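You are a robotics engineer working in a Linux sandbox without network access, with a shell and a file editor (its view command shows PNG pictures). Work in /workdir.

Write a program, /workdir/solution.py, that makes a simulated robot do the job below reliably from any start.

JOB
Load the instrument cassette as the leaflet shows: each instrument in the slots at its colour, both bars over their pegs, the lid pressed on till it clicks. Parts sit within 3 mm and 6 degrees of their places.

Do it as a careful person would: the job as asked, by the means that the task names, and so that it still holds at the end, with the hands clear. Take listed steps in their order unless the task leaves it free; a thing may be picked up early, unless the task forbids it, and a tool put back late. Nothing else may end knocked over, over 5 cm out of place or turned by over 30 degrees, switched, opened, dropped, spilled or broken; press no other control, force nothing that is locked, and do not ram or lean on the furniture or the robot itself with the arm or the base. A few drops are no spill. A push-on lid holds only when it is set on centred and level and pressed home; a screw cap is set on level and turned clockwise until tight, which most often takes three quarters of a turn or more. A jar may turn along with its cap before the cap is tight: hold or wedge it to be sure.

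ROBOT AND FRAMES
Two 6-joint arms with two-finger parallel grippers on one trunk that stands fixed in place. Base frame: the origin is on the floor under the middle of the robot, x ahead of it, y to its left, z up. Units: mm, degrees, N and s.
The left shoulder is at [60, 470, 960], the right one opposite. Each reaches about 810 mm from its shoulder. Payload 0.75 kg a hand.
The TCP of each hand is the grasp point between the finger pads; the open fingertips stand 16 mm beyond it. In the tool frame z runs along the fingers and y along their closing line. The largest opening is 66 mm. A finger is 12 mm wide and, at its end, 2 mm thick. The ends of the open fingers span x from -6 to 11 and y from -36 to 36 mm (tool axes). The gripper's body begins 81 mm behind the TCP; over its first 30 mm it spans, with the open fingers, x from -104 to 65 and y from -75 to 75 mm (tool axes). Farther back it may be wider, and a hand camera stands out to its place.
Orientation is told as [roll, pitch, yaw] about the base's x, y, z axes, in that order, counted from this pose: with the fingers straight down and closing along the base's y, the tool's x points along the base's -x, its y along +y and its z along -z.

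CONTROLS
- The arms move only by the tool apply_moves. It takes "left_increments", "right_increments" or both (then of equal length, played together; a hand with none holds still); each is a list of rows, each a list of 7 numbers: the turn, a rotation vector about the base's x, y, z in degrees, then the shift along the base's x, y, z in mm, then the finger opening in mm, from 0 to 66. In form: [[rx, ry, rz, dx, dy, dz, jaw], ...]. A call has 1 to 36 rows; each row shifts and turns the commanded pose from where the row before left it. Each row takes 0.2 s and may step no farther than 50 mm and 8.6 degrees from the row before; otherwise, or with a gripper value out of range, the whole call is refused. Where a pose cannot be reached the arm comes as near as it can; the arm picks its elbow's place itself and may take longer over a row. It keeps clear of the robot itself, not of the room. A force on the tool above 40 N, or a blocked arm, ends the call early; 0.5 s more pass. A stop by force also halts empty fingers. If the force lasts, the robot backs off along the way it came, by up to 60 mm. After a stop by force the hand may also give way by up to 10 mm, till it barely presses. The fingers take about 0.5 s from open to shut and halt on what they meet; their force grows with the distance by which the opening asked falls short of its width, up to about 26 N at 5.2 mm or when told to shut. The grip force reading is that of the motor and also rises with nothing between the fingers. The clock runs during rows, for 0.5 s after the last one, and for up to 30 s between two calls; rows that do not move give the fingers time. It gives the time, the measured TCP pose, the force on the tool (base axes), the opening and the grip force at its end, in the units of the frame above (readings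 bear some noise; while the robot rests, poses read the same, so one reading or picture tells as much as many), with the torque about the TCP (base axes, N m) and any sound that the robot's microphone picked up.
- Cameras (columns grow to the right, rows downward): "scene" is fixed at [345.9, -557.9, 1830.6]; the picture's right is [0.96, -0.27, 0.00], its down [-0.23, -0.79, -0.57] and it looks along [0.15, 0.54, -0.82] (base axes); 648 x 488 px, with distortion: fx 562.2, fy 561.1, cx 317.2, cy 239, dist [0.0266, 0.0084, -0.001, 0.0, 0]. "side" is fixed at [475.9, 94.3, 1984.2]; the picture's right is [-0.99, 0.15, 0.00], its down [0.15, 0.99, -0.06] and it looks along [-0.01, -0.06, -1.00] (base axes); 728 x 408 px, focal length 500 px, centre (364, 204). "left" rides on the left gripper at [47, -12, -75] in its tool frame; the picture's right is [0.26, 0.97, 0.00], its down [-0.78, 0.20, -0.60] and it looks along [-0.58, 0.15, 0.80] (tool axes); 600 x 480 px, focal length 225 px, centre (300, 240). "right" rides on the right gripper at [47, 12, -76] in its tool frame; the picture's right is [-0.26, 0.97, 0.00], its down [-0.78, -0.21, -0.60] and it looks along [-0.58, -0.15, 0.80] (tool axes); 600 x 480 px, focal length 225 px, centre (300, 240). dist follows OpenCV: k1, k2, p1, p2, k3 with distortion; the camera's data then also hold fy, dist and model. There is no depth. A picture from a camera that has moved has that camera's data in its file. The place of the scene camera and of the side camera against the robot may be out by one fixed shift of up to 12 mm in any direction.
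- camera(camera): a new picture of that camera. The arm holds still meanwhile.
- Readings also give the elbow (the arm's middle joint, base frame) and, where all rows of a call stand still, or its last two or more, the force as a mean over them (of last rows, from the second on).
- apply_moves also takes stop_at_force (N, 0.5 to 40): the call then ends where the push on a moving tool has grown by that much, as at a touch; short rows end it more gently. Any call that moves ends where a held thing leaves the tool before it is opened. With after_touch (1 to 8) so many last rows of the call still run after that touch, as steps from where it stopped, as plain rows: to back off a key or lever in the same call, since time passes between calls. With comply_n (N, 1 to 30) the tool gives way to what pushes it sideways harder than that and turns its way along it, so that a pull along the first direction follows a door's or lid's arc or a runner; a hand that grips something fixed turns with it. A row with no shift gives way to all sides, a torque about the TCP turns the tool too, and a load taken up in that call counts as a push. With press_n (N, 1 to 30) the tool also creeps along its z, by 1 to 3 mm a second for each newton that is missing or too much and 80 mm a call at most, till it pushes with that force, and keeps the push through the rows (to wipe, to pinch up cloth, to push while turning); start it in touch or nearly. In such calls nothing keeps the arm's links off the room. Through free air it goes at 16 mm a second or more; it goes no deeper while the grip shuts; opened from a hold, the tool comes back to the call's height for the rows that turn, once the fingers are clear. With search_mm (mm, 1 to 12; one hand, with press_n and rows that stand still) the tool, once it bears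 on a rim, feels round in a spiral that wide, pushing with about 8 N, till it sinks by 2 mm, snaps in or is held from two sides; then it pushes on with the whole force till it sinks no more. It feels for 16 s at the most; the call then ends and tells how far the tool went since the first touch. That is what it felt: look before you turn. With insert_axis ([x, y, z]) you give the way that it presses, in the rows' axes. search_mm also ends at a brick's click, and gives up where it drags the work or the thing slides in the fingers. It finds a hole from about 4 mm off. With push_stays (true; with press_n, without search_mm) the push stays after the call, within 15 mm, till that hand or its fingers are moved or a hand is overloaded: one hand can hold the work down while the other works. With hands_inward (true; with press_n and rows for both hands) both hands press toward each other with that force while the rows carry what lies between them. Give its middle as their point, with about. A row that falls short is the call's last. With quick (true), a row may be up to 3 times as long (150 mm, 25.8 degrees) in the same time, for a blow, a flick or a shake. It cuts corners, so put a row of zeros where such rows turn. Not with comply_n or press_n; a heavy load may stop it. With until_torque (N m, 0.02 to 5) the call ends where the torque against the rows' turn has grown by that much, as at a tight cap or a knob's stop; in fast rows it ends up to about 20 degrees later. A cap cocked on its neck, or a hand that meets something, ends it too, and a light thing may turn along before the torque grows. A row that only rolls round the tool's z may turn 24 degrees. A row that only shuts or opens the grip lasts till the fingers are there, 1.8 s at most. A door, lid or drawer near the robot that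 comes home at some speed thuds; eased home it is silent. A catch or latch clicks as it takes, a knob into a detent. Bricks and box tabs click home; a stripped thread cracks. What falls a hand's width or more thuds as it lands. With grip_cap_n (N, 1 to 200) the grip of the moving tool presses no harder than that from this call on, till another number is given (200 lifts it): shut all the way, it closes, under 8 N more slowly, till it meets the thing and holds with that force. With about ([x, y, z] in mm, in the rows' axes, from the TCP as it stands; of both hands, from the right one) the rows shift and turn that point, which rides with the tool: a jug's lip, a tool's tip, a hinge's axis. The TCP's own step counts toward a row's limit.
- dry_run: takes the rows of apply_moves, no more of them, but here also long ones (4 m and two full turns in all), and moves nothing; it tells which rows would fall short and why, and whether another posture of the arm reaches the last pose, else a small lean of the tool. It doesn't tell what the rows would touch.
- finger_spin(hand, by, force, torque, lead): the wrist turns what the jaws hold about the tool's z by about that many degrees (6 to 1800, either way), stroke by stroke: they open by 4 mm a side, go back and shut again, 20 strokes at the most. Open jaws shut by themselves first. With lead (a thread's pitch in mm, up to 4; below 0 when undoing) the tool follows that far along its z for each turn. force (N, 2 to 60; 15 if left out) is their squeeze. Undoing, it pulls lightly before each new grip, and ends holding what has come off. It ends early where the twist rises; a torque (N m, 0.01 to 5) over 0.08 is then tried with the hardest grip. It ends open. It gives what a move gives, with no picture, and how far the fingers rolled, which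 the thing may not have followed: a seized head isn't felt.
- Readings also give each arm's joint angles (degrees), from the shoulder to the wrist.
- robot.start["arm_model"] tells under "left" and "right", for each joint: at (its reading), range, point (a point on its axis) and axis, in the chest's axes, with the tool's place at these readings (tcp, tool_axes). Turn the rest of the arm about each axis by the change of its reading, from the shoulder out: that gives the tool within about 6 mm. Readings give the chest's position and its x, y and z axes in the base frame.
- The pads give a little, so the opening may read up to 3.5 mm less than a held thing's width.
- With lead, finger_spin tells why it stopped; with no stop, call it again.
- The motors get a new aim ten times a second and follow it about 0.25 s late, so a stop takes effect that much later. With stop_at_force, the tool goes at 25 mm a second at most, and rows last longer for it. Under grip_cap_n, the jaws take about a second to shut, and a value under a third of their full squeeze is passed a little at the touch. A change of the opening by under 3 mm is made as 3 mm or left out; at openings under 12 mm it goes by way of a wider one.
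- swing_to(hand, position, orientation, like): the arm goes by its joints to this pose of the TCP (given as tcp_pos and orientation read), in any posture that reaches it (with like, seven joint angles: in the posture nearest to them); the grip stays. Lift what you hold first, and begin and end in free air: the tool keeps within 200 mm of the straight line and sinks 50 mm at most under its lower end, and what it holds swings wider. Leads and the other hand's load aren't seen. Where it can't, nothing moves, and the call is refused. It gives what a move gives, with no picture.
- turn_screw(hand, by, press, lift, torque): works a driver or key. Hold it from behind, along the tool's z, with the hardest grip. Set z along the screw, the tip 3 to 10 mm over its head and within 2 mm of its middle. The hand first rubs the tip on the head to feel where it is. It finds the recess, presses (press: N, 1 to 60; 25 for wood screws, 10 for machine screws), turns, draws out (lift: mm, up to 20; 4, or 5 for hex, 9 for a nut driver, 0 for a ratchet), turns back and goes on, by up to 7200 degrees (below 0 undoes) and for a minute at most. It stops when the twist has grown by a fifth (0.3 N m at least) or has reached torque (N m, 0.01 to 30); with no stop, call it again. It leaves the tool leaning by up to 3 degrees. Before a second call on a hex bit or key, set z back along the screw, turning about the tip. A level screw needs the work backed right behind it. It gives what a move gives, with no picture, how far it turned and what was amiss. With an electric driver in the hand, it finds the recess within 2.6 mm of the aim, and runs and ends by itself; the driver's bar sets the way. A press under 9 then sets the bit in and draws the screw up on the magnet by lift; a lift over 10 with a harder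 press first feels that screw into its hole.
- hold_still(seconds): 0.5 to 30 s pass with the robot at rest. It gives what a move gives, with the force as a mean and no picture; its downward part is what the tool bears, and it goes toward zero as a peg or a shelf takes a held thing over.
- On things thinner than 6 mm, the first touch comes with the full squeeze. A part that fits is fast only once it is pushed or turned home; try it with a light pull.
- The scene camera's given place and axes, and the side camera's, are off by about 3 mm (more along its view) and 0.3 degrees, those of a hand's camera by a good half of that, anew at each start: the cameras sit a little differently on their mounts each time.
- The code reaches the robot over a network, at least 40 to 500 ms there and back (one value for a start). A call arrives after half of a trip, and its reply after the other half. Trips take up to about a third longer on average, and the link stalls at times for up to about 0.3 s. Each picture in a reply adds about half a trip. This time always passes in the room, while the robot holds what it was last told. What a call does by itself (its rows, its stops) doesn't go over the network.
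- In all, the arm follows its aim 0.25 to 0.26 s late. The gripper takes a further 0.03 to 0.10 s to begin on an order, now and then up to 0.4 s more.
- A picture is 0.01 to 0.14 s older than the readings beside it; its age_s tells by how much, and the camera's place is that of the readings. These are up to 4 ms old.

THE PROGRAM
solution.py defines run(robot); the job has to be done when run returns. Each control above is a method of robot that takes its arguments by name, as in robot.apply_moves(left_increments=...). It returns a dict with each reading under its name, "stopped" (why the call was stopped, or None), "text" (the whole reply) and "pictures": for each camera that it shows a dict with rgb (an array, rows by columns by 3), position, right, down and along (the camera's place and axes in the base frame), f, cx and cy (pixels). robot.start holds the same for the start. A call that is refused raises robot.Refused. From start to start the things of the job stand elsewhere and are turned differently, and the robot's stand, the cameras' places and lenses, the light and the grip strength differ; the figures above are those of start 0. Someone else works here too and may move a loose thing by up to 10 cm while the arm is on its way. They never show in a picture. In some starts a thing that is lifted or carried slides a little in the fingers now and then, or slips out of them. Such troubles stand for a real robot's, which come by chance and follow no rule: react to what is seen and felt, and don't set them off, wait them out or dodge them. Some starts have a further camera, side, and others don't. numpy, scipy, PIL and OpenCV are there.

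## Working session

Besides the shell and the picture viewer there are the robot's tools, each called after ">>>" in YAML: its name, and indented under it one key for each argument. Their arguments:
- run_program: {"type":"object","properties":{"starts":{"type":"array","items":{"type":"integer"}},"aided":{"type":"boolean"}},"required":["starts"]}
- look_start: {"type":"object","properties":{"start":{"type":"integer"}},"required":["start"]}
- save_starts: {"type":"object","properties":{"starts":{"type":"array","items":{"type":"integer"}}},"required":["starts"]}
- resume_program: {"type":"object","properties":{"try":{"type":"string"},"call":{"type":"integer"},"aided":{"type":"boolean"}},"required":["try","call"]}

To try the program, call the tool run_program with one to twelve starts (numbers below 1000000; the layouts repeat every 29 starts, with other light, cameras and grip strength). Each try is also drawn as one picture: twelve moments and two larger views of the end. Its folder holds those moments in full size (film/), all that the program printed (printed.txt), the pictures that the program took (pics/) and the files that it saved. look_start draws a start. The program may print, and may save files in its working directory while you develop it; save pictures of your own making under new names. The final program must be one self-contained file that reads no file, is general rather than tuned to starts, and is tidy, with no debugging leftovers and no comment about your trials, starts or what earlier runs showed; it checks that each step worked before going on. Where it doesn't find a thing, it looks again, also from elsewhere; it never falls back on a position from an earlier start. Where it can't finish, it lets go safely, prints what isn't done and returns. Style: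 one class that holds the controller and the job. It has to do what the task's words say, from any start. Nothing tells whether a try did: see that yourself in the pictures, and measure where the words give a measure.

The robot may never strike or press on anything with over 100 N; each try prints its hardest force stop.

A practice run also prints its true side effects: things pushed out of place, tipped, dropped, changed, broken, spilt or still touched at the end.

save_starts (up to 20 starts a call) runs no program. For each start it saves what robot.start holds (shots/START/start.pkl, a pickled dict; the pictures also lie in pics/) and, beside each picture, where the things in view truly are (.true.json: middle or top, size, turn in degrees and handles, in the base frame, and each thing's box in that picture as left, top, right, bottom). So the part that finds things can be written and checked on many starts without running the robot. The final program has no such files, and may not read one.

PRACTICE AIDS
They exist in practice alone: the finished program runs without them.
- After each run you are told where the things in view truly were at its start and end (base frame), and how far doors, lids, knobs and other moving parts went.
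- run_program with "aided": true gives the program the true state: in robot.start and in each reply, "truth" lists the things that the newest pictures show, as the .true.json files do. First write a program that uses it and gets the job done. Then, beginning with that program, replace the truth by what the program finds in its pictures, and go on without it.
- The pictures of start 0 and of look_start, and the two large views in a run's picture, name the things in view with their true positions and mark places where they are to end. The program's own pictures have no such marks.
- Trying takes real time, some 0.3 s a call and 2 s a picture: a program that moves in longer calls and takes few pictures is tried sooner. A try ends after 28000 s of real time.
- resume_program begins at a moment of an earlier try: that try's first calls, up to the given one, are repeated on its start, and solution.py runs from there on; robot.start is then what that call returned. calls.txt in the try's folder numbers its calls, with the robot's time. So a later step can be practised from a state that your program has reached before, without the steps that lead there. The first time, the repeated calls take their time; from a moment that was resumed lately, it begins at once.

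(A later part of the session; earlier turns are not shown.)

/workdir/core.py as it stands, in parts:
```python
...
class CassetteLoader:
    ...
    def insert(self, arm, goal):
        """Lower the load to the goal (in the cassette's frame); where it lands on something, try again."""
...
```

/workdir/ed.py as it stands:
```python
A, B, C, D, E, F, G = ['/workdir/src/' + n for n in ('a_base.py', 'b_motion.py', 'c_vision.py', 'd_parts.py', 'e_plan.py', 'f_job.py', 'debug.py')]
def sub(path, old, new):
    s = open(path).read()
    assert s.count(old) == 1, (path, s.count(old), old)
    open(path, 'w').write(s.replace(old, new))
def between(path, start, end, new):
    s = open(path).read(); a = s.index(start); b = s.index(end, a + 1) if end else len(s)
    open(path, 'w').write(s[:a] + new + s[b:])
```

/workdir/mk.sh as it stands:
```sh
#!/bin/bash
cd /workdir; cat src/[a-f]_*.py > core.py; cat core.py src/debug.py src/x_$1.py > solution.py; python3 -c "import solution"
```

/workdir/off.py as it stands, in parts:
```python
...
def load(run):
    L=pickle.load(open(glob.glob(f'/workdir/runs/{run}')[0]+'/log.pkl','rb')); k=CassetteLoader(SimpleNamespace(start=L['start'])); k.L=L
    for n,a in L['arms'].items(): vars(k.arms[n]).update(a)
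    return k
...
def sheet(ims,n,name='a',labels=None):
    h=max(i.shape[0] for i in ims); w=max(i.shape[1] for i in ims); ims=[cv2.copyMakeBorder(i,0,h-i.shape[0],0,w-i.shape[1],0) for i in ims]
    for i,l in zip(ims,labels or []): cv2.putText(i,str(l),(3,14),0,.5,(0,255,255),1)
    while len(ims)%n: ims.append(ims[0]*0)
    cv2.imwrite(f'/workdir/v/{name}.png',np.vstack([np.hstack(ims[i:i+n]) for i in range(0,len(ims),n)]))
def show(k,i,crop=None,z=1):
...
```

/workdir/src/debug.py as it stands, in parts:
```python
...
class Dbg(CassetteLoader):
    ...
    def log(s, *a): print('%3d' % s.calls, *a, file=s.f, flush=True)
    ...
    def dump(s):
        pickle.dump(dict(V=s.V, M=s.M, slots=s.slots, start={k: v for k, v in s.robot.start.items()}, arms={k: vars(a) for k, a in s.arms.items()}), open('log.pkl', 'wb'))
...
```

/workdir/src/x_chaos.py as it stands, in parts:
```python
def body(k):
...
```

>>> run_program:
  starts: [136,137,138,141,142,143]

```text
start 136: the program crashed; ended at 75 s after 35 calls; force stops 0; side effects: none; picture: runs/026_start136/film.png
truly, at the start (base frame, mm): blue mirror middle [481.0, 196.0, 925.0], turned -95.0 degrees; red explorer middle [474.0, 290.0, 925.0], turned -95.0 degrees; green scaler middle [461.0, 135.0, 925.0], turned -95.0 degrees; yellow excavator middle [472.0, 259.0, 925.0], turned -95.0 degrees; purple plugger middle [464.0, 166.0, 925.0], turned -95.0 degrees; orange burnisher middle [469.0, 228.0, 925.0], turned -95.0 degrees; retaining bar middle [611.0, 189.0, 921.0], turned -95.0 degrees; retaining bar middle [594.0, -10.0, 921.0], turned -95.0 degrees; cassette lid middle [452.0, -213.0, 922.0], turned -95.0 degrees; instrument cassette middle [451.0, 9.0, 927.0], turned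 -95.0 degrees; instrument board middle [489.0, -6.0, 914.0], turned -95.0 degrees
truly, at the end (base frame, mm): blue mirror middle [481.0, 196.0, 925.0], turned -95.0 degrees; red explorer middle [474.0, 290.0, 925.0], turned -95.0 degrees; green scaler middle [461.0, 135.0, 925.0], turned -95.0 degrees; yellow excavator middle [472.0, 259.0, 925.0], turned -95.0 degrees; purple plugger middle [464.0, 166.0, 925.0], turned -95.0 degrees; orange burnisher middle [469.0, 228.0, 925.0], turned -95.0 degrees; retaining bar middle [611.0, 189.0, 921.0], turned -95.0 degrees; retaining bar middle [594.0, -10.0, 921.0], turned -95.0 degrees; cassette lid middle [452.0, -213.0, 922.0], turned -95.0 degrees; instrument cassette middle [451.0, 9.0, 927.0], turned -95.0 degrees; instrument board middle [489.0, -6.0, 914.0], turned -95.0 degrees; leaflet middle [787.0, -6.0, 1033.0], turned -99.0 degrees; folded scrub top middle [700.0, -504.0, 929.0], turned -94.0 degrees; folded scrub top middle [706.0, -500.0, 909.0], turned -96.0 degrees
Traceback (most recent call last):
  File "solution.py", line 1331, in run
    try: body(k)
         ~~~~^^^
  File "solution.py", line 1356, in body
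    k.run()
    ~~~~~^^
  File "solution.py", line 1239, in run
    self.load_layer(self.parts[:6])
    ~~~~~~~~~~~~~~~^^^^^^^^^^^^^^^^
  File "solution.py", line 1219, in load_layer
    self.load(part)
    ~~~~~~~~~^^^^^^
  File "solution.py", line 1351, in load2
    load(part)
    ~~~~^^^^^^
  File "solution.py", line 1316, in load
    c = s.calls; n = len(s.V); s.checkpoint()
                               ~~~~~~~~~~~~^^
  File "solution.py", line 1311, in checkpoint
    pickle.dump({k: v for k, v in vars(s).items() if k not in ('robot', 'f', 'V', 'M', 'reply', 'truth', 'last_fit')}, open('ck_%d.pkl' % s.calls, 'wb'))
    ~~~~~~~~~~~^^^^^^^^^^^^^^^^^^^^^^^^^^^^^^^^^^^^^^^^^^^^^^^^^^^^^^^^^^^^^^^^^^^^^^^^^^^^^^^^^^^^^^^^^^^^^^^^^^^^^^^^^^^^^^^^^^^^^^^^^^^^^^^^^^^^^^^^^^
AttributeError: Can't get local object 'body.<locals>.insert2'

start 137: the program crashed; ended at 76 s after 35 calls; force stops 0; side effects: none; picture: runs/026_start137/film.png
truly, at the start (base frame, mm): blue mirror middle [460.0, 245.0, 925.0], turned -92.0 degrees; red explorer middle [448.0, 339.0, 925.0], turned -92.0 degrees; green scaler middle [443.0, 184.0, 925.0], turned -92.0 degrees; yellow excavator middle [447.0, 308.0, 925.0], turned -92.0 degrees; purple plugger middle [444.0, 215.0, 925.0], turned -92.0 degrees; orange burnisher middle [446.0, 277.0, 925.0], turned -92.0 degrees; retaining bar middle [590.0, 245.0, 921.0], turned -92.0 degrees; retaining bar middle [584.0, 46.0, 921.0], turned -92.0 degrees; cassette lid middle [452.0, -164.0, 922.0], turned -92.0 degrees; instrument cassette middle [439.0, 57.0, 927.0], turned -92.0 degrees; instrument board middle [478.0, 44.0, 914.0], turned -92.0 degrees
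truly, at the end (base frame, mm): blue mirror middle [460.0, 245.0, 925.0], turned -92.0 degrees; red explorer middle [448.0, 339.0, 925.0], turned -92.0 degrees; green scaler middle [443.0, 184.0, 925.0], turned -92.0 degrees; yellow excavator middle [447.0, 308.0, 925.0], turned -92.0 degrees; purple plugger middle [444.0, 215.0, 925.0], turned -92.0 degrees; orange burnisher middle [446.0, 277.0, 925.0], turned -92.0 degrees; retaining bar middle [590.0, 245.0, 921.0], turned -92.0 degrees; retaining bar middle [584.0, 46.0, 921.0], turned -92.0 degrees; cassette lid middle [452.0, -164.0, 922.0], turned -92.0 degrees; instrument cassette middle [439.0, 57.0, 927.0], turned -92.0 degrees; instrument board middle [478.0, 44.0, 914.0], turned -92.0 degrees; leaflet middle [782.0, 49.0, 1033.0], turned -97.0 degrees; folded scrub top middle [714.0, -442.0, 929.0], turned -91.0 degrees; folded scrub top middle [720.0, -438.0, 909.0], turned -93.0 degrees
Traceback (most recent call last):
  File "solution.py", line 1331, in run
    try: body(k)
         ~~~~^^^
  File "solution.py", line 1356, in body
    k.run()
    ~~~~~^^
  File "solution.py", line 1239, in run
    self.load_layer(self.parts[:6])
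    ~~~~~~~~~~~~~~~^^^^^^^^^^^^^^^^
  File "solution.py", line 1219, in load_layer
    self.load(part)
    ~~~~~~~~~^^^^^^
  File "solution.py", line 1351, in load2
    load(part)
    ~~~~^^^^^^
  File "solution.py", line 1316, in load
    c = s.calls; n = len(s.V); s.checkpoint()
                               ~~~~~~~~~~~~^^
  File "solution.py", line 1311, in checkpoint
    pickle.dump({k: v for k, v in vars(s).items() if k not in ('robot', 'f', 'V', 'M', 'reply', 'truth', 'last_fit')}, open('ck_%d.pkl' % s.calls, 'wb'))
    ~~~~~~~~~~~^^^^^^^^^^^^^^^^^^^^^^^^^^^^^^^^^^^^^^^^^^^^^^^^^^^^^^^^^^^^^^^^^^^^^^^^^^^^^^^^^^^^^^^^^^^^^^^^^^^^^^^^^^^^^^^^^^^^^^^^^^^^^^^^^^^^^^^^^^
AttributeError: Can't get local object 'body.<locals>.insert2'

start 138: the program crashed; ended at 94 s after 41 calls; force stops 0; side effects: none; picture: runs/026_start138/film.png
truly, at the start (base frame, mm): blue mirror middle [468.0, 234.0, 925.0], turned -97.0 degrees; red explorer middle [464.0, 328.0, 925.0], turned -97.0 degrees; green scaler middle [446.0, 174.0, 925.0], turned -97.0 degrees; yellow excavator middle [460.0, 297.0, 925.0], turned -97.0 degrees; purple plugger middle [449.0, 205.0, 925.0], turned -97.0 degrees; orange burnisher middle [457.0, 266.0, 925.0], turned -97.0 degrees; retaining bar middle [598.0, 223.0, 921.0], turned -97.0 degrees; retaining bar middle [574.0, 24.0, 921.0], turned -97.0 degrees; cassette lid middle [365.0, -162.0, 922.0], turned -92.0 degrees; instrument cassette middle [431.0, 48.0, 927.0], turned -97.0 degrees; instrument board middle [469.0, 32.0, 914.0], turned -97.0 degrees
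truly, at the end (base frame, mm): blue mirror middle [468.0, 234.0, 925.0], turned -97.0 degrees; red explorer middle [464.0, 328.0, 925.0], turned -97.0 degrees; green scaler middle [446.0, 174.0, 925.0], turned -97.0 degrees; yellow excavator middle [460.0, 297.0, 925.0], turned -97.0 degrees; purple plugger middle [449.0, 205.0, 925.0], turned -97.0 degrees; orange burnisher middle [457.0, 266.0, 925.0], turned -97.0 degrees; retaining bar middle [598.0, 223.0, 921.0], turned -97.0 degrees; retaining bar middle [574.0, 24.0, 921.0], turned -97.0 degrees; cassette lid middle [365.0, -162.0, 922.0], turned -92.0 degrees; instrument cassette middle [431.0, 48.0, 927.0], turned -97.0 degrees; instrument board middle [469.0, 32.0, 914.0], turned -97.0 degrees; folded scrub top middle [664.0, -473.0, 929.0], turned -95.0 degrees; folded scrub top middle [670.0, -469.0, 909.0], turned -98.0 degrees; rumpled scrub top middle [741.0, 485.0, 944.0], its own corners (two of the hem, then the upper outer ends) [[739.0, 391.0, 903.0], [724.0, 498.0, 902.0], [860.0, 390.0, 912.0], [674.0, 423.0, 901.0]], the middle of its top edge [786.0, 591.0, 905.0], 12% lying open
Traceback (most recent call last):
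  File "solution.py", line 1331, in run
    try: body(k)
         ~~~~^^^
  File "solution.py", line 1356, in body
    k.run()
    ~~~~~^^
  File "solution.py", line 1239, in run
    self.load_layer(self.parts[:6])
    ~~~~~~~~~~~~~~~^^^^^^^^^^^^^^^^
  File "solution.py", line 1219, in load_layer
    self.load(part)
    ~~~~~~~~~^^^^^^
  File "solution.py", line 1351, in load2
    load(part)
    ~~~~^^^^^^
  File "solution.py", line 1316, in load
    c = s.calls; n = len(s.V); s.checkpoint()
                               ~~~~~~~~~~~~^^
  File "solution.py", line 1311, in checkpoint
    pickle.dump({k: v for k, v in vars(s).items() if k not in ('robot', 'f', 'V', 'M', 'reply', 'truth', 'last_fit')}, open('ck_%d.pkl' % s.calls, 'wb'))
    ~~~~~~~~~~~^^^^^^^^^^^^^^^^^^^^^^^^^^^^^^^^^^^^^^^^^^^^^^^^^^^^^^^^^^^^^^^^^^^^^^^^^^^^^^^^^^^^^^^^^^^^^^^^^^^^^^^^^^^^^^^^^^^^^^^^^^^^^^^^^^^^^^^^^^
AttributeError: Can't get local object 'body.<locals>.insert2'

start 141: the program crashed; ended at 97 s after 41 calls; force stops 0; side effects: none; picture: runs/026_start141/film.png
truly, at the start (base frame, mm): blue mirror middle [477.0, 229.0, 925.0], turned -94.0 degrees; red explorer middle [469.0, 323.0, 925.0], turned -94.0 degrees; green scaler middle [459.0, 168.0, 925.0], turned -94.0 degrees; yellow excavator middle [467.0, 292.0, 925.0], turned -94.0 degrees; purple plugger middle [461.0, 199.0, 925.0], turned -94.0 degrees; orange burnisher middle [465.0, 261.0, 925.0], turned -94.0 degrees; retaining bar middle [608.0, 225.0, 921.0], turned -94.0 degrees; retaining bar middle [595.0, 26.0, 921.0], turned -94.0 degrees; cassette lid middle [423.0, -196.0, 922.0], turned -94.0 degrees; instrument cassette middle [451.0, 42.0, 927.0], turned -94.0 degrees; instrument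 board middle [490.0, 28.0, 914.0], turned -94.0 degrees
truly, at the end (base frame, mm): blue mirror middle [477.0, 229.0, 925.0], turned -94.0 degrees; red explorer middle [469.0, 323.0, 925.0], turned -94.0 degrees; green scaler middle [459.0, 168.0, 925.0], turned -94.0 degrees; yellow excavator middle [467.0, 292.0, 925.0], turned -94.0 degrees; purple plugger middle [461.0, 199.0, 925.0], turned -94.0 degrees; orange burnisher middle [465.0, 261.0, 925.0], turned -94.0 degrees; retaining bar middle [608.0, 225.0, 921.0], turned -94.0 degrees; retaining bar middle [595.0, 26.0, 921.0], turned -94.0 degrees; cassette lid middle [423.0, -196.0, 922.0], turned -94.0 degrees; instrument cassette middle [451.0, 42.0, 927.0], turned -94.0 degrees; instrument board middle [490.0, 28.0, 914.0], turned -94.0 degrees; folded scrub top middle [710.0, -466.0, 929.0], turned -92.0 degrees; folded scrub top middle [716.0, -462.0, 909.0], turned -95.0 degrees; rumpled scrub top middle [738.0, 494.0, 944.0], its own corners (two of the hem, then the upper outer ends) [[740.0, 400.0, 903.0], [720.0, 506.0, 902.0], [861.0, 406.0, 912.0], [674.0, 429.0, 901.0]], the middle of its top edge [777.0, 602.0, 905.0], 12% lying open
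Traceback (most recent call last):
  File "solution.py", line 1331, in run
    try: body(k)
         ~~~~^^^
  File "solution.py", line 1356, in body
    k.run()
    ~~~~~^^
  File "solution.py", line 1239, in run
    self.load_layer(self.parts[:6])
    ~~~~~~~~~~~~~~~^^^^^^^^^^^^^^^^
  File "solution.py", line 1219, in load_layer
    self.load(part)
    ~~~~~~~~~^^^^^^
  File "solution.py", line 1351, in load2
    load(part)
    ~~~~^^^^^^
  File "solution.py", line 1316, in load
    c = s.calls; n = len(s.V); s.checkpoint()
                               ~~~~~~~~~~~~^^
  File "solution.py", line 1311, in checkpoint
    pickle.dump({k: v for k, v in vars(s).items() if k not in ('robot', 'f', 'V', 'M', 'reply', 'truth', 'last_fit')}, open('ck_%d.pkl' % s.calls, 'wb'))
    ~~~~~~~~~~~^^^^^^^^^^^^^^^^^^^^^^^^^^^^^^^^^^^^^^^^^^^^^^^^^^^^^^^^^^^^^^^^^^^^^^^^^^^^^^^^^^^^^^^^^^^^^^^^^^^^^^^^^^^^^^^^^^^^^^^^^^^^^^^^^^^^^^^^^^
AttributeError: Can't get local object 'body.<locals>.insert2'

start 142: the program crashed; ended at 108 s after 41 calls; force stops 0; side effects: none; picture: runs/026_start142/film.png
truly, at the start (base frame, mm): blue mirror middle [513.0, 216.0, 925.0], turned -100.0 degrees; red explorer middle [514.0, 310.0, 925.0], turned -100.0 degrees; green scaler middle [488.0, 158.0, 925.0], turned -100.0 degrees; yellow excavator middle [509.0, 280.0, 925.0], turned -100.0 degrees; purple plugger middle [493.0, 188.0, 925.0], turned -100.0 degrees; orange burnisher middle [504.0, 249.0, 925.0], turned -100.0 degrees; retaining bar middle [642.0, 198.0, 921.0], turned -100.0 degrees; retaining bar middle [608.0, 1.0, 921.0], turned -100.0 degrees; cassette lid middle [448.0, -188.0, 922.0], turned -100.0 degrees; instrument cassette middle [466.0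, 33.0, 927.0], turned -100.0 degrees; instrument board middle [503.0, 14.0, 914.0], turned -100.0 degrees
truly, at the end (base frame, mm): blue mirror middle [513.0, 216.0, 925.0], turned -100.0 degrees; red explorer middle [514.0, 310.0, 925.0], turned -100.0 degrees; green scaler middle [488.0, 158.0, 925.0], turned -100.0 degrees; yellow excavator middle [509.0, 280.0, 925.0], turned -100.0 degrees; purple plugger middle [493.0, 188.0, 925.0], turned -100.0 degrees; orange burnisher middle [504.0, 249.0, 925.0], turned -100.0 degrees; retaining bar middle [642.0, 198.0, 921.0], turned -100.0 degrees; retaining bar middle [608.0, 1.0, 921.0], turned -100.0 degrees; cassette lid middle [448.0, -188.0, 922.0], turned -100.0 degrees; instrument cassette middle [466.0, 33.0, 927.0], turned -100.0 degrees; instrument board middle [503.0, 14.0, 914.0], turned -100.0 degrees; folded scrub top middle [669.0, -500.0, 929.0], turned -99.0 degrees; folded scrub top middle [675.0, -497.0, 909.0], turned -101.0 degrees; leaflet middle [804.0, -40.0, 1033.0], turned -99.0 degrees
Traceback (most recent call last):
  File "solution.py", line 1331, in run
    try: body(k)
         ~~~~^^^
  File "solution.py", line 1356, in body
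    k.run()
    ~~~~~^^
  File "solution.py", line 1239, in run
    self.load_layer(self.parts[:6])
    ~~~~~~~~~~~~~~~^^^^^^^^^^^^^^^^
  File "solution.py", line 1219, in load_layer
    self.load(part)
    ~~~~~~~~~^^^^^^
  File "solution.py", line 1351, in load2
    load(part)
    ~~~~^^^^^^
  File "solution.py", line 1316, in load
    c = s.calls; n = len(s.V); s.checkpoint()
                               ~~~~~~~~~~~~^^
  File "solution.py", line 1311, in checkpoint
    pickle.dump({k: v for k, v in vars(s).items() if k not in ('robot', 'f', 'V', 'M', 'reply', 'truth', 'last_fit')}, open('ck_%d.pkl' % s.calls, 'wb'))
    ~~~~~~~~~~~^^^^^^^^^^^^^^^^^^^^^^^^^^^^^^^^^^^^^^^^^^^^^^^^^^^^^^^^^^^^^^^^^^^^^^^^^^^^^^^^^^^^^^^^^^^^^^^^^^^^^^^^^^^^^^^^^^^^^^^^^^^^^^^^^^^^^^^^^^
AttributeError: Can't get local object 'body.<locals>.insert2'

start 143: the program crashed; ended at 109 s after 41 calls; force stops 0; side effects: none; picture: runs/026_start143/film.png
truly, at the start (base frame, mm): blue mirror middle [419.0, 242.0, 925.0], turned -82.0 degrees; red explorer middle [391.0, 332.0, 925.0], turned -82.0 degrees; green scaler middle [413.0, 179.0, 925.0], turned -82.0 degrees; yellow excavator middle [395.0, 301.0, 925.0], turned -82.0 degrees; purple plugger middle [408.0, 209.0, 925.0], turned -82.0 degrees; orange burnisher middle [400.0, 271.0, 925.0], turned -82.0 degrees; retaining bar middle [547.0, 265.0, 921.0], turned -82.0 degrees; retaining bar middle [576.0, 67.0, 921.0], turned -82.0 degrees; cassette lid middle [482.0, -162.0, 922.0], turned -82.0 degrees; instrument cassette middle [431.0, 53.0, 927.0], turned -82.0 degrees; instrument board middle [472.0, 47.0, 914.0], turned -82.0 degrees
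truly, at the end (base frame, mm): blue mirror middle [419.0, 242.0, 925.0], turned -82.0 degrees; red explorer middle [391.0, 332.0, 925.0], turned -82.0 degrees; green scaler middle [413.0, 179.0, 925.0], turned -82.0 degrees; yellow excavator middle [395.0, 301.0, 925.0], turned -82.0 degrees; purple plugger middle [408.0, 209.0, 925.0], turned -82.0 degrees; orange burnisher middle [400.0, 271.0, 925.0], turned -82.0 degrees; retaining bar middle [547.0, 265.0, 921.0], turned -82.0 degrees; retaining bar middle [576.0, 67.0, 921.0], turned -82.0 degrees; cassette lid middle [482.0, -162.0, 922.0], turned -82.0 degrees; instrument cassette middle [431.0, 53.0, 927.0], turned -82.0 degrees; instrument board middle [472.0, 47.0, 914.0], turned -82.0 degrees; leaflet middle [791.0, 50.0, 1033.0], turned -96.0 degrees
Traceback (most recent call last):
  File "solution.py", line 1331, in run
    try: body(k)
         ~~~~^^^
  File "solution.py", line 1356, in body
    k.run()
    ~~~~~^^
  File "solution.py", line 1239, in run
    self.load_layer(self.parts[:6])
    ~~~~~~~~~~~~~~~^^^^^^^^^^^^^^^^
  File "solution.py", line 1219, in load_layer
    self.load(part)
    ~~~~~~~~~^^^^^^
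  File "solution.py", line 1351, in load2
    load(part)
    ~~~~^^^^^^
  File "solution.py", line 1316, in load
    c = s.calls; n = len(s.V); s.checkpoint()
                               ~~~~~~~~~~~~^^
  File "solution.py", line 1311, in checkpoint
    pickle.dump({k: v for k, v in vars(s).items() if k not in ('robot', 'f', 'V', 'M', 'reply', 'truth', 'last_fit')}, open('ck_%d.pkl' % s.calls, 'wb'))
    ~~~~~~~~~~~^^^^^^^^^^^^^^^^^^^^^^^^^^^^^^^^^^^^^^^^^^^^^^^^^^^^^^^^^^^^^^^^^^^^^^^^^^^^^^^^^^^^^^^^^^^^^^^^^^^^^^^^^^^^^^^^^^^^^^^^^^^^^^^^^^^^^^^^^^
AttributeError: Can't get local object 'body.<locals>.insert2'
```

```bash
cd /workdir && python3 - <<'EOF'
from ed import *
sub(G, "'truth', 'last_fit')}", "'truth', 'last_fit') and not callable(v)}")
sub(G, """    try: body(k)
    finally: k.dump()""", """    try: body(k)
    except Exception: print('CRASH'); traceback.print_exc(file=k.f); raise SystemExit(1)
    finally: k.dump()""")
EOF
./mk.sh chaos; python3 t3.py 20 | cut -c1-600; grep -c . v/log.txt; grep "DROP\|MOVE \|Error" v/log.txt; rm -rf runs/026*
```

```text
20 [red instrument: ] | red:l l36 r-0 s-0 o0 j23 | ora:l l30 r-0 s-0 o12 j19 | [purple instrument: ] | [yellow instrument: ] | fir:l l41 r-6 s-0 o20 j27 | sec:r l45 r6 s0 o-38 j27
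0
```

>>> run_program:
  starts: [136,137,138,141]

```text
start 136: the program ran to its end; ended at 1382 s after 346 calls; force stops 0; side effects: none; picture: runs/027_start136/film.png
truly, at the start (base frame, mm): blue mirror middle [481.0, 196.0, 925.0], turned -95.0 degrees; red explorer middle [474.0, 290.0, 925.0], turned -95.0 degrees; green scaler middle [461.0, 135.0, 925.0], turned -95.0 degrees; yellow excavator middle [472.0, 259.0, 925.0], turned -95.0 degrees; purple plugger middle [464.0, 166.0, 925.0], turned -95.0 degrees; orange burnisher middle [469.0, 228.0, 925.0], turned -95.0 degrees; retaining bar middle [611.0, 189.0, 921.0], turned -95.0 degrees; retaining bar middle [594.0, -10.0, 921.0], turned -95.0 degrees; cassette lid middle [452.0, -213.0, 922.0], turned -95.0 degrees; instrument cassette middle [451.0, 9.0, 927.0], turned -95.0 degrees; instrument board middle [489.0, -6.0, 914.0], turned -95.0 degrees
truly, at the end (base frame, mm): blue mirror middle [470.0, 71.0, 926.0], turned -95.0 degrees; red explorer middle [461.0, 112.0, 914.0], turned -95.0 degrees; green scaler middle [451.0, 22.0, 926.0], turned -95.0 degrees; yellow excavator middle [449.0, -3.0, 926.0], turned -95.0 degrees; purple plugger middle [446.0, -28.0, 926.0], turned -95.0 degrees; orange burnisher middle [444.0, -53.0, 926.0], turned 85.0 degrees; retaining bar middle [611.0, 189.0, 921.0], turned -95.0 degrees; retaining bar middle [594.0, -10.0, 921.0], turned -95.0 degrees; cassette lid middle [452.0, -213.0, 922.0], turned -95.0 degrees; folded scrub top middle [700.0, -504.0, 929.0], turned -94.0 degrees; folded scrub top middle [706.0, -500.0, 909.0], turned -96.0 degrees; rumpled scrub top middle [747.0, 455.0, 944.0], its own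 corners (two of the hem, then the upper outer ends) [[747.0, 361.0, 903.0], [729.0, 468.0, 902.0], [869.0, 364.0, 912.0], [681.0, 392.0, 901.0]], the middle of its top edge [788.0, 563.0, 905.0], 12% lying open
DROP red [  0.2 104.   56.5   0.2] c74
red instrument: 
red instrument: no way to reach the red instrument
red instrument: no way to reach the red instrument
red instrument: no way to reach the red instrument
red instrument: no way to reach the red instrument
red instrument: no way to reach the red instrument
red instrument: no way to reach the red instrument
red instrument: no way to reach the red instrument
red instrument: no way to reach the red instrument
FAILED red 66.3 -9.2 c57 p12
DROP ora [ 0.8 44.  54.   0.5] c154
orange instrument: 
ok ora 0.8 -0.4 c143 p8
red instrument: no way to reach the red instrument
red instrument: no way to reach the red instrument
red instrument: no way to reach the red instrument
red instrument: no way to reach the red instrument
red instrument: no way to reach the red instrument
red instrument: no way to reach the red instrument
red instrument: no way to reach the red instrument
red instrument: no way to reach the red instrument
red instrument: no way to reach the red instrument
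red instrument: no way to reach the red instrument
FAILED red 66.5 -9.1 c235 p9
red instrument: no way to reach the red instrument
red instrument: no way to reach the red instrument
red instrument: no way to reach the red instrument
red instrument: no way to reach the red instrument
red instrument: no way to reach the red instrument
red instrument: no way to reach the red instrument
red instrument: no way to reach the red instrument
red instrument: no way to reach the red instrument
red instrument: no way to reach the red instrument
red instrument: no way to reach the red instrument
FAILED red 66.5 -7.7 c287 p9
some parts couldn't be put in their places
Not in place: red instrument, first bar, second bar, lid

start 137: the program ran to its end; ended at 8219 s after 2832 calls; force stops 0; side effects: none; picture: runs/027_start137/film.png
truly, at the start (base frame, mm): blue mirror middle [460.0, 245.0, 925.0], turned -92.0 degrees; red explorer middle [448.0, 339.0, 925.0], turned -92.0 degrees; green scaler middle [443.0, 184.0, 925.0], turned -92.0 degrees; yellow excavator middle [447.0, 308.0, 925.0], turned -92.0 degrees; purple plugger middle [444.0, 215.0, 925.0], turned -92.0 degrees; orange burnisher middle [446.0, 277.0, 925.0], turned -92.0 degrees; retaining bar middle [590.0, 245.0, 921.0], turned -92.0 degrees; retaining bar middle [584.0, 46.0, 921.0], turned -92.0 degrees; cassette lid middle [452.0, -164.0, 922.0], turned -92.0 degrees; instrument cassette middle [439.0, 57.0, 927.0], turned -92.0 degrees; instrument board middle [478.0, 44.0, 914.0], turned -92.0 degrees
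truly, at the end (base frame, mm): blue mirror middle [405.0, -229.0, 925.0], turned 15.0 degrees; red explorer middle [441.0, 161.0, 914.0], turned -92.0 degrees; green scaler middle [442.0, 122.0, 914.0], turned -92.0 degrees; yellow excavator middle [447.0, 304.0, 925.0], turned -92.0 degrees; purple plugger middle [357.0, -302.0, 910.0], turned -174.0 degrees; orange burnisher middle [527.0, -205.0, 925.0], turned 14.0 degrees; retaining bar middle [590.0, 243.0, 921.0], turned -92.0 degrees; retaining bar middle [583.0, 43.0, 921.0], turned -92.0 degrees; cassette lid middle [439.0, -475.0, 914.0], turned -83.0 degrees; instrument cassette middle [469.0, -229.0, 926.0], turned 15.0 degrees; rumpled scrub top middle [711.0, 518.0, 944.0], its own corners (two of the hem, then the upper outer ends) [[716.0, 424.0, 903.0], [693.0, 530.0, 902.0], [838.0, 434.0, 912.0], [649.0, 451.0, 901.0]], the middle of its top edge [747.0, 628.0, 905.0], 12% lying open; folded scrub top middle [726.0, -465.0, 929.0], turned -77.0 degrees; folded scrub top middle [728.0, -456.0, 909.0], turned -80.0 degrees
y to reach the yellow instrument
yellow instrument: no way to reach the yellow instrument
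yellow instrument: no way to reach the yellow instrument
yellow instrument: no way to reach the yellow instrument
FAILED yel 504.3 -48.8 c1599 p9
FAILED gre 300.1 -18.6 c1661 p20
red instrument: no way to reach the red instrument
red instrument: no way to reach the red instrument
red instrument: no way to reach the red instrument
red instrument: no way to reach the red instrument
red instrument: no way to reach the red instrument
red instrument: no way to reach the red instrument
red instrument: no way to reach the red instrument
red instrument: no way to reach the red instrument
red instrument: no way to reach the red instrument
red instrument: no way to reach the red instrument
FAILED red 315.3 -24.8 c1845 p9
blue instrument: the cassette's floor can't be seen
blue instrument: the cassette's floor can't be seen
blue instrument: the cassette's floor can't be seen
blue instrument: the cassette's floor can't be seen
blue instrument: the cassette's floor can't be seen
FAILED blu 127.1 -7.1 c1893 p60
orange instrument: the cassette's floor can't be seen
FAILED ora 118.6 33.3 c2145 p29
purple instrument: the cassette's floor can't be seen
purple instrument: the cassette's floor can't be seen
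purple instrument: the cassette's floor can't be seen
purple instrument: the cassette's floor can't be seen
purple instrument: the cassette's floor can't be seen
purple instrument: the cassette's floor can't be seen
purple instrument: the cassette's floor can't be seen
purple instrument: the cassette's floor can't be seen
purple instrument: the cassette's floor can't be seen
FAILED pur 99.2 -9.8 c2299 p98
yellow instrument: no way to reach the yellow instrument
yellow instrument: no way to reach the yellow instrument
yellow instrument: no way to reach the yellow instrument
yellow instrument: no way to reach the yellow instrument
yellow instrument: no way to reach the yellow instrument
yellow instrument: no way to reach the yellow instrument
yellow instrument: no way to reach the yellow instrument
yellow instrument: no way to reach the yellow instrument
yellow instrument: no way to reach the yellow instrument
yellow instrument: no way to reach the yellow instrument
FAILED yel 504.1 -48.8 c2751 p9
some parts couldn't be put in their places
Not in place: green instrument, red instrument, blue instrument, orange instrument, purple instrument, yellow instrument, first bar, second bar, lid

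start 138: the program ran to its end; ended at 945 s after 484 calls; force stops 0; side effects: none; picture: runs/027_start138/film.png
truly, at the start (base frame, mm): blue mirror middle [468.0, 234.0, 925.0], turned -97.0 degrees; red explorer middle [464.0, 328.0, 925.0], turned -97.0 degrees; green scaler middle [446.0, 174.0, 925.0], turned -97.0 degrees; yellow excavator middle [460.0, 297.0, 925.0], turned -97.0 degrees; purple plugger middle [449.0, 205.0, 925.0], turned -97.0 degrees; orange burnisher middle [457.0, 266.0, 925.0], turned -97.0 degrees; retaining bar middle [598.0, 223.0, 921.0], turned -97.0 degrees; retaining bar middle [574.0, 24.0, 921.0], turned -97.0 degrees; cassette lid middle [365.0, -162.0, 922.0], turned -92.0 degrees; instrument cassette middle [431.0, 48.0, 927.0], turned -97.0 degrees; instrument board middle [469.0, 32.0, 914.0], turned -97.0 degrees
truly, at the end (base frame, mm): blue mirror middle [452.0, 109.0, 926.0], turned -97.0 degrees; red explorer middle [435.0, 85.0, 926.0], turned -97.0 degrees; green scaler middle [432.0, 61.0, 926.0], turned -97.0 degrees; yellow excavator middle [428.0, 36.0, 926.0], turned -97.0 degrees; purple plugger middle [426.0, 11.0, 926.0], turned -97.0 degrees; orange burnisher middle [424.0, -14.0, 926.0], turned -97.0 degrees; retaining bar middle [465.0, 44.0, 936.0], turned -97.0 degrees; retaining bar middle [397.0, 52.0, 936.0], turned -96.0 degrees; cassette lid middle [431.0, 48.0, 953.0], turned -97.0 degrees; folded scrub top middle [664.0, -473.0, 929.0], turned -95.0 degrees; folded scrub top middle [670.0, -469.0, 909.0], turned -98.0 degrees; rumpled scrub top middle [741.0, 485.0, 944.0], its own corners (two of the hem, then the upper outer ends) [[739.0, 391.0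, 903.0], [724.0, 498.0, 902.0], [860.0, 390.0, 912.0], [674.0, 423.0, 901.0]], the middle of its top edge [786.0, 591.0, 905.0], 12% lying open; instrument cassette middle [431.0, 48.0, 927.0], turned -97.0 degrees
ok gre 0.5 -0.4 c41 p7
red instrument: no way to reach the red instrument
ok red 0.4 -0.9 c76 p6
DROP yel [  0.9 120.   56.8  -0.4] c178
yellow instrument: 
ok yel 1.2 -1.0 c167 p8
DROP fir [122.3 151.6  51.5 -89.5] c235
first bar: 
ok fir 1.2 2.0 c218 p10
second bar: the fingers didn't get down beside it
ok sec 0.5 -0.4 c311 p11
DROP lid [ -19.7 -105.    66.5  -87.1] c420
lid: 
ok lid 0.6 0.1 c403 p11
The cassette is loaded and closed.

start 141: the program ran to its end; ended at 8369 s after 2749 calls; force stops 0; side effects: none; picture: runs/027_start141/film.png
truly, at the start (base frame, mm): blue mirror middle [477.0, 229.0, 925.0], turned -94.0 degrees; red explorer middle [469.0, 323.0, 925.0], turned -94.0 degrees; green scaler middle [459.0, 168.0, 925.0], turned -94.0 degrees; yellow excavator middle [467.0, 292.0, 925.0], turned -94.0 degrees; purple plugger middle [461.0, 199.0, 925.0], turned -94.0 degrees; orange burnisher middle [465.0, 261.0, 925.0], turned -94.0 degrees; retaining bar middle [608.0, 225.0, 921.0], turned -94.0 degrees; retaining bar middle [595.0, 26.0, 921.0], turned -94.0 degrees; cassette lid middle [423.0, -196.0, 922.0], turned -94.0 degrees; instrument cassette middle [451.0, 42.0, 927.0], turned -94.0 degrees; instrument board middle [490.0, 28.0, 914.0], turned -94.0 degrees
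truly, at the end (base frame, mm): blue mirror middle [449.0, 227.0, 924.0], turned -85.0 degrees; red explorer middle [431.0, 142.0, 913.0], turned -87.0 degrees; green scaler middle [425.0, -20.0, 914.0], turned 96.0 degrees; yellow excavator middle [464.0, 286.0, 925.0], turned 86.0 degrees; purple plugger middle [458.0, 194.0, 925.0], turned -94.0 degrees; orange burnisher middle [466.0, 254.0, 925.0], turned 87.0 degrees; retaining bar middle [607.0, 220.0, 921.0], turned -91.0 degrees; retaining bar middle [594.0, 20.0, 921.0], turned -93.0 degrees; cassette lid middle [419.0, -364.0, 918.0], turned -84.0 degrees; instrument cassette middle [424.0, -164.0, 927.0], turned -84.0 degrees; folded scrub top middle [712.0, -467.0, 929.0], turned -92.0 degrees; folded scrub top middle [718.0, -463.0, 909.0], turned -95.0 degrees; rumpled scrub top middle [738.0, 494.0, 944.0], its own corners (two of the hem, then the upper outer ends) [[740.0, 400.0, 903.0], [720.0, 506.0, 902.0], [861.0, 406.0, 912.0], [674.0, 429.0, 901.0]], the middle of its top edge [777.0, 602.0, 905.0], 12% lying open
seen
blue instrument: the cassette's floor can't be seen
blue instrument: the cassette's floor can't be seen
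blue instrument: the cassette's floor can't be seen
blue instrument: the cassette's floor can't be seen
blue instrument: the cassette's floor can't be seen
blue instrument: the cassette's floor can't be seen
blue instrument: the cassette's floor can't be seen
blue instrument: the cassette's floor can't be seen
blue instrument: the cassette's floor can't be seen
FAILED blu 273.1 -1.8 c2256 p99
orange instrument: no way to reach the orange instrument
orange instrument: no way to reach the orange instrument
orange instrument: no way to reach the orange instrument
orange instrument: no way to reach the orange instrument
orange instrument: no way to reach the orange instrument
orange instrument: no way to reach the orange instrument
orange instrument: no way to reach the orange instrument
orange instrument: no way to reach the orange instrument
orange instrument: no way to reach the orange instrument
orange instrument: no way to reach the orange instrument
FAILED ora 427.2 -2.0 c2596 p9
purple instrument: no way to reach the purple instrument
purple instrument: no way to reach the purple instrument
purple instrument: no way to reach the purple instrument
purple instrument: no way to reach the purple instrument
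purple instrument: no way to reach the purple instrument
purple instrument: no way to reach the purple instrument
purple instrument: no way to reach the purple instrument
purple instrument: no way to reach the purple instrument
purple instrument: no way to reach the purple instrument
purple instrument: no way to reach the purple instrument
FAILED pur 341.5 -1.2 c2644 p9
yellow instrument: no way to reach the yellow instrument
yellow instrument: no way to reach the yellow instrument
yellow instrument: no way to reach the yellow instrument
yellow instrument: no way to reach the yellow instrument
yellow instrument: no way to reach the yellow instrument
yellow instrument: no way to reach the yellow instrument
yellow instrument: no way to reach the yellow instrument
yellow instrument: no way to reach the yellow instrument
yellow instrument: no way to reach the yellow instrument
yellow instrument: no way to reach the yellow instrument
FAILED yel 409.7 -2.1 c2692 p9
some parts couldn't be put in their places
Not in place: green instrument, red instrument, blue instrument, orange instrument, purple instrument, yellow instrument, first bar, second bar, lid
```

```bash
cd /workdir; grep -v "settle\|jaw\|  floor v" runs/027_start141/log.txt | sed -n '/PLAN/,$p' | cut -c1-135 | head -48
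```

```text
(no output)
```

```bash
cd /workdir && grep "PLAN\|DROP\|MOVE\|ok \|FAILED" runs/027_start137/log.txt | cut -c1-125 | head -36
```

```text
 35 MOVE green instrument [-20.4 200.8  11.4   0.   -0.  -30.1]
 40 PLAN green instrument left z [ 0.5   0.   -0.87] y [-0. -1. -0.] off 0.0 jaw 23.0 goal [ 0.  12.5 12.5  0.   0.   0. ] 0.
 52 DROP gre [  0.2 101.1  56.1  -0.4] c52
 59 PLAN green instrument left z [ 0.5   0.   -0.87] y [-0. -1. -0.] off 0.0 jaw 23.0 goal [ 0.  12.5 12.5  0.   0.   0. ] 0.
 63 PLAN green instrument left z [ 0.5   0.   -0.87] y [-0. -1. -0.] off 0.0 jaw 23.0 goal [ 0.  12.5 12.5  0.   0.   0. ] 0.
 67 PLAN green instrument left z [ 0.5   0.   -0.87] y [-0. -1. -0.] off 0.0 jaw 23.0 goal [ 0.  12.5 12.5  0.   0.   0. ] 0.
 71 PLAN green instrument left z [ 0.5   0.   -0.87] y [-0. -1. -0.] off 0.0 jaw 23.0 goal [ 0.  12.5 12.5  0.   0.   0. ] 0.
 75 PLAN green instrument left z [ 0.5   0.   -0.87] y [-0. -1. -0.] off 0.0 jaw 23.0 goal [ 0.  12.5 12.5  0.   0.   0. ] 0.
 79 PLAN green instrument left z [ 0.5   0.   -0.87] y [-0. -1. -0.] off 0.0 jaw 23.0 goal [ 0.  12.5 12.5  0.   0.   0. ] 0.
 83 PLAN green instrument left z [ 0.5   0.   -0.87] y [-0. -1. -0.] off 0.0 jaw 23.0 goal [ 0.  12.5 12.5  0.   0.   0. ] 0.
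 87 PLAN green instrument left z [ 0.5   0.   -0.87] y [-0. -1. -0.] off 0.0 jaw 23.0 goal [ 0.  12.5 12.5  0.   0.   0. ] 0.
 94 FAILED gre 87.6 1.4 c35 p20
 94 PLAN red instrument left z [ 0.5   0.   -0.87] y [-0. -1. -0.] off 0.0 jaw 23.0 goal [ 0.  37.5 12.5  0.   0.   0. ] 0.1
106 DROP red [  0.1 116.5  55.6   0.1] c106
156 FAILED red 70.3 -3.1 c94 p11
156 PLAN blue instrument left z [ 0.5   0.   -0.87] y [-0. -1. -0.] off 0.0 jaw 23.0 goal [ 0.  62.5 12.5  0.   0.   0. ] 0.1
185 ok blu 0.4 1.3 c156 p5
185 MOVE orange instrument [ 36.9 249.9  10.4   0.    0.    0.4]
185 PLAN orange instrument left z [ 0.5   0.   -0.87] y [-0. -1. -0.] off 12.0 jaw 23.0 goal [  0.  -62.5  12.5   0.    0.   
189 PLAN orange instrument left z [ 0.5   0.   -0.87] y [-0. -1. -0.] off 0.0 jaw 23.0 goal [  0.  -62.5  12.5   0.    0.    
215 ok ora 0.5 0.3 c185 p7
215 PLAN purple instrument left z [ 0.5   0.   -0.87] y [-0. -1. -0.] off 0.0 jaw 23.0 goal [  0.  -37.5  12.5   0.    0.    
226 DROP pur [ 3.  84.5 58.  -0.2] c226
233 PLAN purple instrument left z [ 0.5   0.   -0.87] y [-0. -1. -0.] off 0.0 jaw 23.0 goal [  0.  -37.5  12.5   0.    0.    
244   CASSETTE MOVED [   8.2 -107.3   14.8   10.     0.     1.6]
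255   CASSETTE MOVED [ -36.7 -130.4   -0.5    0.1    0.     6.8]
255 PLAN purple instrument right z [ 0.5   0.   -0.87] y [-0. -1. -0.] off 0.0 jaw 23.0 goal [ -0.  -37.5  12.5  -0.   -0.   
264   CASSETTE MOVED [ -35.6 -128.8   -0.5    0.1    0.     6.9]
273   CASSETTE MOVED [ -36.9 -130.5   -0.5    0.1    0.     6.8]
273 PLAN purple instrument right z [ 0.5   0.   -0.87] y [-0. -1. -0.] off 0.0 jaw 23.0 goal [  0.  -37.5  12.5  -0.   -0.   
282   CASSETTE MOVED [ -36.  -129.3   -0.5    0.1    0.     7. ]
297   CASSETTE MOVED [ -27.4 -239.7   16.6    9.8    0.1    8. ]
321 PLAN purple instrument right z [ 0.5   0.   -0.87] y [-0. -1. -0.] off 0.0 jaw 23.0 goal [ -0.  -37.5  12.5   0.   -0.   
373 PLAN purple instrument right z [ 0.5   0.   -0.87] y [-0. -1. -0.] off 12.0 jaw 16.0 goal [ -0.  -37.5  12.5   0.   -0.  
382 PLAN purple instrument right z [ 0.5   0.09 -0.86] y [-0.   -0.99 -0.1 ] off 0.0 jaw 23.9 goal [ -0.  -37.5  12.5   0.   
416 PLAN purple instrument right z [ 0.5   0.   -0.87] y [-0. -1. -0.] off 0.0 jaw 23.0 goal [ -0.  -37.5  12.5   0.   -0.   
```

```bash
cd /workdir && ls runs/027_start141 | grep -v ck_ ; ls -la runs/027_start137 | grep -v ck_; awk '$1>=52 && $1<=67 || $1>=226 && $1<=255' runs/027_start137/log.txt | cut -c1-150 | sed 's/ mount.*//;s/ instrument//'
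```

```text
calls.txt
film
film.png
log.pkl
log.txt
pics
printed.txt
solution.py
total 265516
drwxr-xr-x  4 agent agent      4096 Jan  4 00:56 .
drwxr-xr-x 64 agent agent      4096 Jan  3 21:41 ..
-rw-r--r--  1 agent agent     69252 Jan  1  1970 calls.txt
drwxr-xr-x  2 agent agent      4096 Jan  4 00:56 film
-rw-r--r--  1 agent agent   1314206 Jan  1  1970 film.png
-rw-r--r--  1 agent agent 258927671 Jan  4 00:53 log.pkl
-rw-r--r--  1 agent agent     83236 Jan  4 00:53 log.txt
drwxr-xr-x  2 agent agent     45056 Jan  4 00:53 pics
-rw-r--r--  1 agent agent      6137 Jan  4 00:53 printed.txt
-rw-r--r--  1 agent agent     71935 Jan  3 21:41 solution.py
 52 DROP gre [  0.2 101.1  56.1  -0.4] c52
 53    jaw 30 30.5 0.1
 54    jaw 0 0.0 20.5
 56    jaw 7.0 5.9 0.0
 59     floor v16 l (64, 177, 271, 36, 36) [-0.25 -0.39 -0.09  0.01 -0.01 -0.05]
 59    spot v16 green [ -0.4 100.1  14.1  -0.    0.    0.5] ((251, 237, 300, 1.03, 0), array([-0.2 , -0.43]))
 59 PLAN green left z [ 0.5   0.   -0.87] y [-0. -1. -0.] off 0.0 jaw 23.0 goal [ 0.  12.5 12.5  0.   0.   0. ] 0.2
 61     floor v17 l (46, 133, 202, 21, 21) [ 0.04  0.09  0.03 -0.02 -0.01  0.  ]
 61    spot v17 green False None
 63     floor v18 l (64, 177, 271, 36, 36) [-0.27 -0.15 -0.06  0.05 -0.04 -0.04]
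 63    spot v18 green [-0.  99.9 11.2 -0.   0.   0.4] ((253, 240, 300, 1.07, 0), array([-0.24, -0.55]))
 63 PLAN green left z [ 0.5   0.   -0.87] y [-0. -1. -0.] off 0.0 jaw 23.0 goal [ 0.  12.5 12.5  0.   0.   0. ] 0.2
 65     floor v19 l (47, 134, 198, 19, 19) [ 0.06  0.35  0.05  0.01  0.   -0.01]
 65    spot v19 green False None
 67     floor v20 l (65, 177, 276, 36, 36) [-0.11 -0.14 -0.45  0.04  0.   -0.  ]
 67    spot v20 green [  0.2 100.2  14.3  -0.    0.    0.4] ((267, 243, 300, 0.95, 0), array([-0.13, -1.2 ]))
 67 PLAN green left z [ 0.5   0.   -0.87] y [-0. -1. -0.] off 0.0 jaw 23.0 goal [ 0.  12.5 12.5  0.   0.   0. ] 0.2
226 DROP pur [ 3.  84.5 58.  -0.2] c226
227    jaw 30 30.5 0.0
228    jaw 0 0.0 23.8
230    jaw 7.0 5.9 0.1
233     floor v58 l (53, 151, 281, 34, 35) [-0.29 -0.26 -0.17  0.06 -0.05  0.  ]
233    spot v58 purple [ 3.2 86.  25.5  0.   0.   0.2] ((300, 282, 300, -0.15, 1), array([0.05, 0.86]))
233 PLAN purple left z [ 0.5   0.   -0.87] y [-0. -1. -0.] off 0.0 jaw 23.0 goal [  0.  -37.5  12.5   0.    0.    0. ] 2.2
235     floor v59 l (38, 92, 207, 19, 20) [-0.11  0.08  0.11  0.02  0.   -0.05]
235    spot v59 purple [ 2.6 86.3 27.6 -0.  -0.   0.1] ((300, 284, 300, -0.16, 1), array([0.03, 0.88]))
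237     floor v60 l (32, 93, 202, 16, 17) [-0.12  0.08  0.22  0.02 -0.03 -0.04]
237    spot v60 purple [ 2.6 86.4 27.7  0.  -0.   0.1] ((300, 278, 300, -0.19, 1), array([0.07, 0.67]))
238    settle True 0 [ 0.8 -0.5 -2.2  0.8 -0.5 -2.2] -> [ 0.8 -0.5 -2.2  0.8 -0.5 -2.2] F [0.4, -0.9, 0.1]
239    lower -0.6 1 [ 0.9  0.4 -0.5  0.9  0.3 -0.7] F [-0.2, -0.6, 0.6]
239    settle True 0 [ 0.9  0.4 -0.5  0.9  0.3 -0.7] -> [ 0.9  0.4 -0.5  0.9  0.3 -0.7] F [-0.2, -0.6, 0.6]
240    jaw 0 13.2 30.4
244     floor v61 l (10, 46, 102, 6, 7) [   7.35 -106.82   20.03   10.05    0.11    1.6 ]
244   CASSETTE MOVED [   8.2 -107.3   14.8   10.     0.     1.6]
244    hand v61 True change [-0.73 -2.32 -0.89  0.    0.    0.15] at [ 3.7 86.  28.8 -9.6  0.5  0.2] w 13.5 ((273, 225, 274, -1.15, 1), array([ 0.08, 
250    lower -1.2 1 [-1.1 -0.1 -1.2] F [-1.2, 2.6, -0.3]
251    jaw 7.0 5.9 0.0
255     floor v62 l (33, 123, 261, 36, 36) [-45.13 -20.97 -15.43  -9.9   -0.7    5.19]
255   CASSETTE MOVED [ -36.7 -130.4   -0.5    0.1    0.     6.8]
255    spot v62 purple [12.6 93.9 62.5 -0.1 -0.   0.1] ((269, 250, 300, -0.94, 0), array([-0.15,  0.4 ]))
255 PLAN purple right z [ 0.5   0.   -0.87] y [-0. -1. -0.] off 0.0 jaw 23.0 goal [ -0.  -37.5  12.5  -0.   -0.    0. ] 5.6
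```

```bash
cd /workdir && rm -rf runs/027_start141/log.pkl runs/027_start141/pics runs/027_start137/pics; python3 - <<'EOF'
import pickle
L = pickle.load(open('/workdir/runs/027_start137/log.pkl', 'rb')); L['V'] = L['V'][:63]; pickle.dump(L, open('/workdir/runs/027_start137/log.pkl', 'wb'))
EOF
cat u6.py; awk '$1>=106 && $1<=120' runs/027_start137/log.txt | grep spot | cut -c1-130;  grep "spot.*red" runs/027_start136/log.txt | sed -n 4,6p | cut -c1-130; grep -v "floor v" runs/027_start138/log.txt | sed -n '/PLAN second/,/PLAN lid/p' | cut -c1-150 | head -14; python3 - <<'EOF'
import sys; sys.path.insert(0, '/workdir')
from off import *
k = load('027_start137'); ims = [show(k, i, (150, 40, 450, 280), 1.5) for i in (16, 17, 60)]
sheet([(255 * (i / 255.) ** 0.7).astype(np.uint8) for i in ims], 3)
EOF
```

```text
from off import *
k=load(sys.argv[1]); I=list(map(int,sys.argv[2:]))
sheet([show(k,i) for i in I],3,labels=I)
113    spot v35 red instrument [ -0.6 107.8   9.    0.    0.   -0.1] ((273, 253, 300, -0.57, 0), array([0.01, 0.96]))
118    spot v36 red instrument [ -0.6 107.7   9.1   0.    0.    0. ] ((273, 253, 300, -0.58, 0), array([-0.01,  1.09]))
 63    spot v20 red instrument [ -0.1 281.9  10.9   0.    0.    0.1] ((300, 293, 300, -0.0, 1), array([0.58, 0.01]))
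 65    spot v21 red instrument [ -0.2 281.8  11.1   0.    0.    0. ] ((300, 283, 300, 0.08, 1), array([ 0.07, -0.12]))
 82    spot v22 red instrument [  0.7 103.9   4.3   0.   -0.    0.2] ((261, 249, 300, -1.17, 0), array([0.25, 0.42]))
311 PLAN second bar left z [ 0.63  0.26 -0.74] y [ 0.14 -0.96 -0.22] off 0.0 jaw 29.2 goal [-34.    0.   23.5   0.    0.  -90. ] 0.3
316    spot v61 second bar [144.8  -7.    8.6  -0.    0.  -90. ] ((300, 294, 300, 0.08, 1), array([-0.64, -0.22]))
318    spot v62 second bar [145.   -6.7   8.9   0.    0.  -90. ] ((300, 291, 300, -0.26, 1), array([ 0.11, -0.48]))
322    settle True 3 [-1.1  2.3 -0.8 -1.4  2.3 -0.7] -> [0.6 0.1 1.3 0.7 0.1 1. ] F [6.2, -4.6, 1.2]
325    lower 4.8 3 [5.  0.9 5.2 4.2 0.9 4.4] F [3.9, 0.9, 12.2]
327    jaw 36.3 34.8 0.1
333    spot v63 second bar [145.7  -7.1  10.    0.   -0.  -90.1] ((245, 242, 245, -1.26, 0), array([ 1.17, -0.05]))
333 PLAN second bar right z [-0.69  0.17 -0.7 ] y [0.14 0.98 0.1 ] off 0.0 jaw 28.1 goal [-34.    0.   23.5   0.    0.  -90. ] 0.3
339    spot v64 second bar [145.5  -6.9   8.3  -0.    0.  -89.9] ((300, 295, 300, 0.25, 1), array([ 0.  , -0.29]))
341    spot v65 second bar [145.7  -7.1   8.3   0.   -0.  -90. ] ((299, 283, 300, 0.22, 1), array([0.16, 0.19]))
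344    settle True 2 [ 0.1 -0.1 -3.7  0.1 -0.1 -3.5] -> [0.4 0.3 0.8 0.6 0.3 1.1] F [6.5, 5.4, -0.2]
345    lower 0.2 1 [-0.2 -0.9  0.1 -0.3 -0.9  0.3] F [-1.3, -1.1, 0.7]
345    settle True 0 [-0.2 -0.9  0.1 -0.3 -0.9  0.3] -> [-0.2 -0.9  0.1 -0.3 -0.9  0.3] F [-1.3, -1.1, 0.7]
346    jaw 0 13.0 32.8
```

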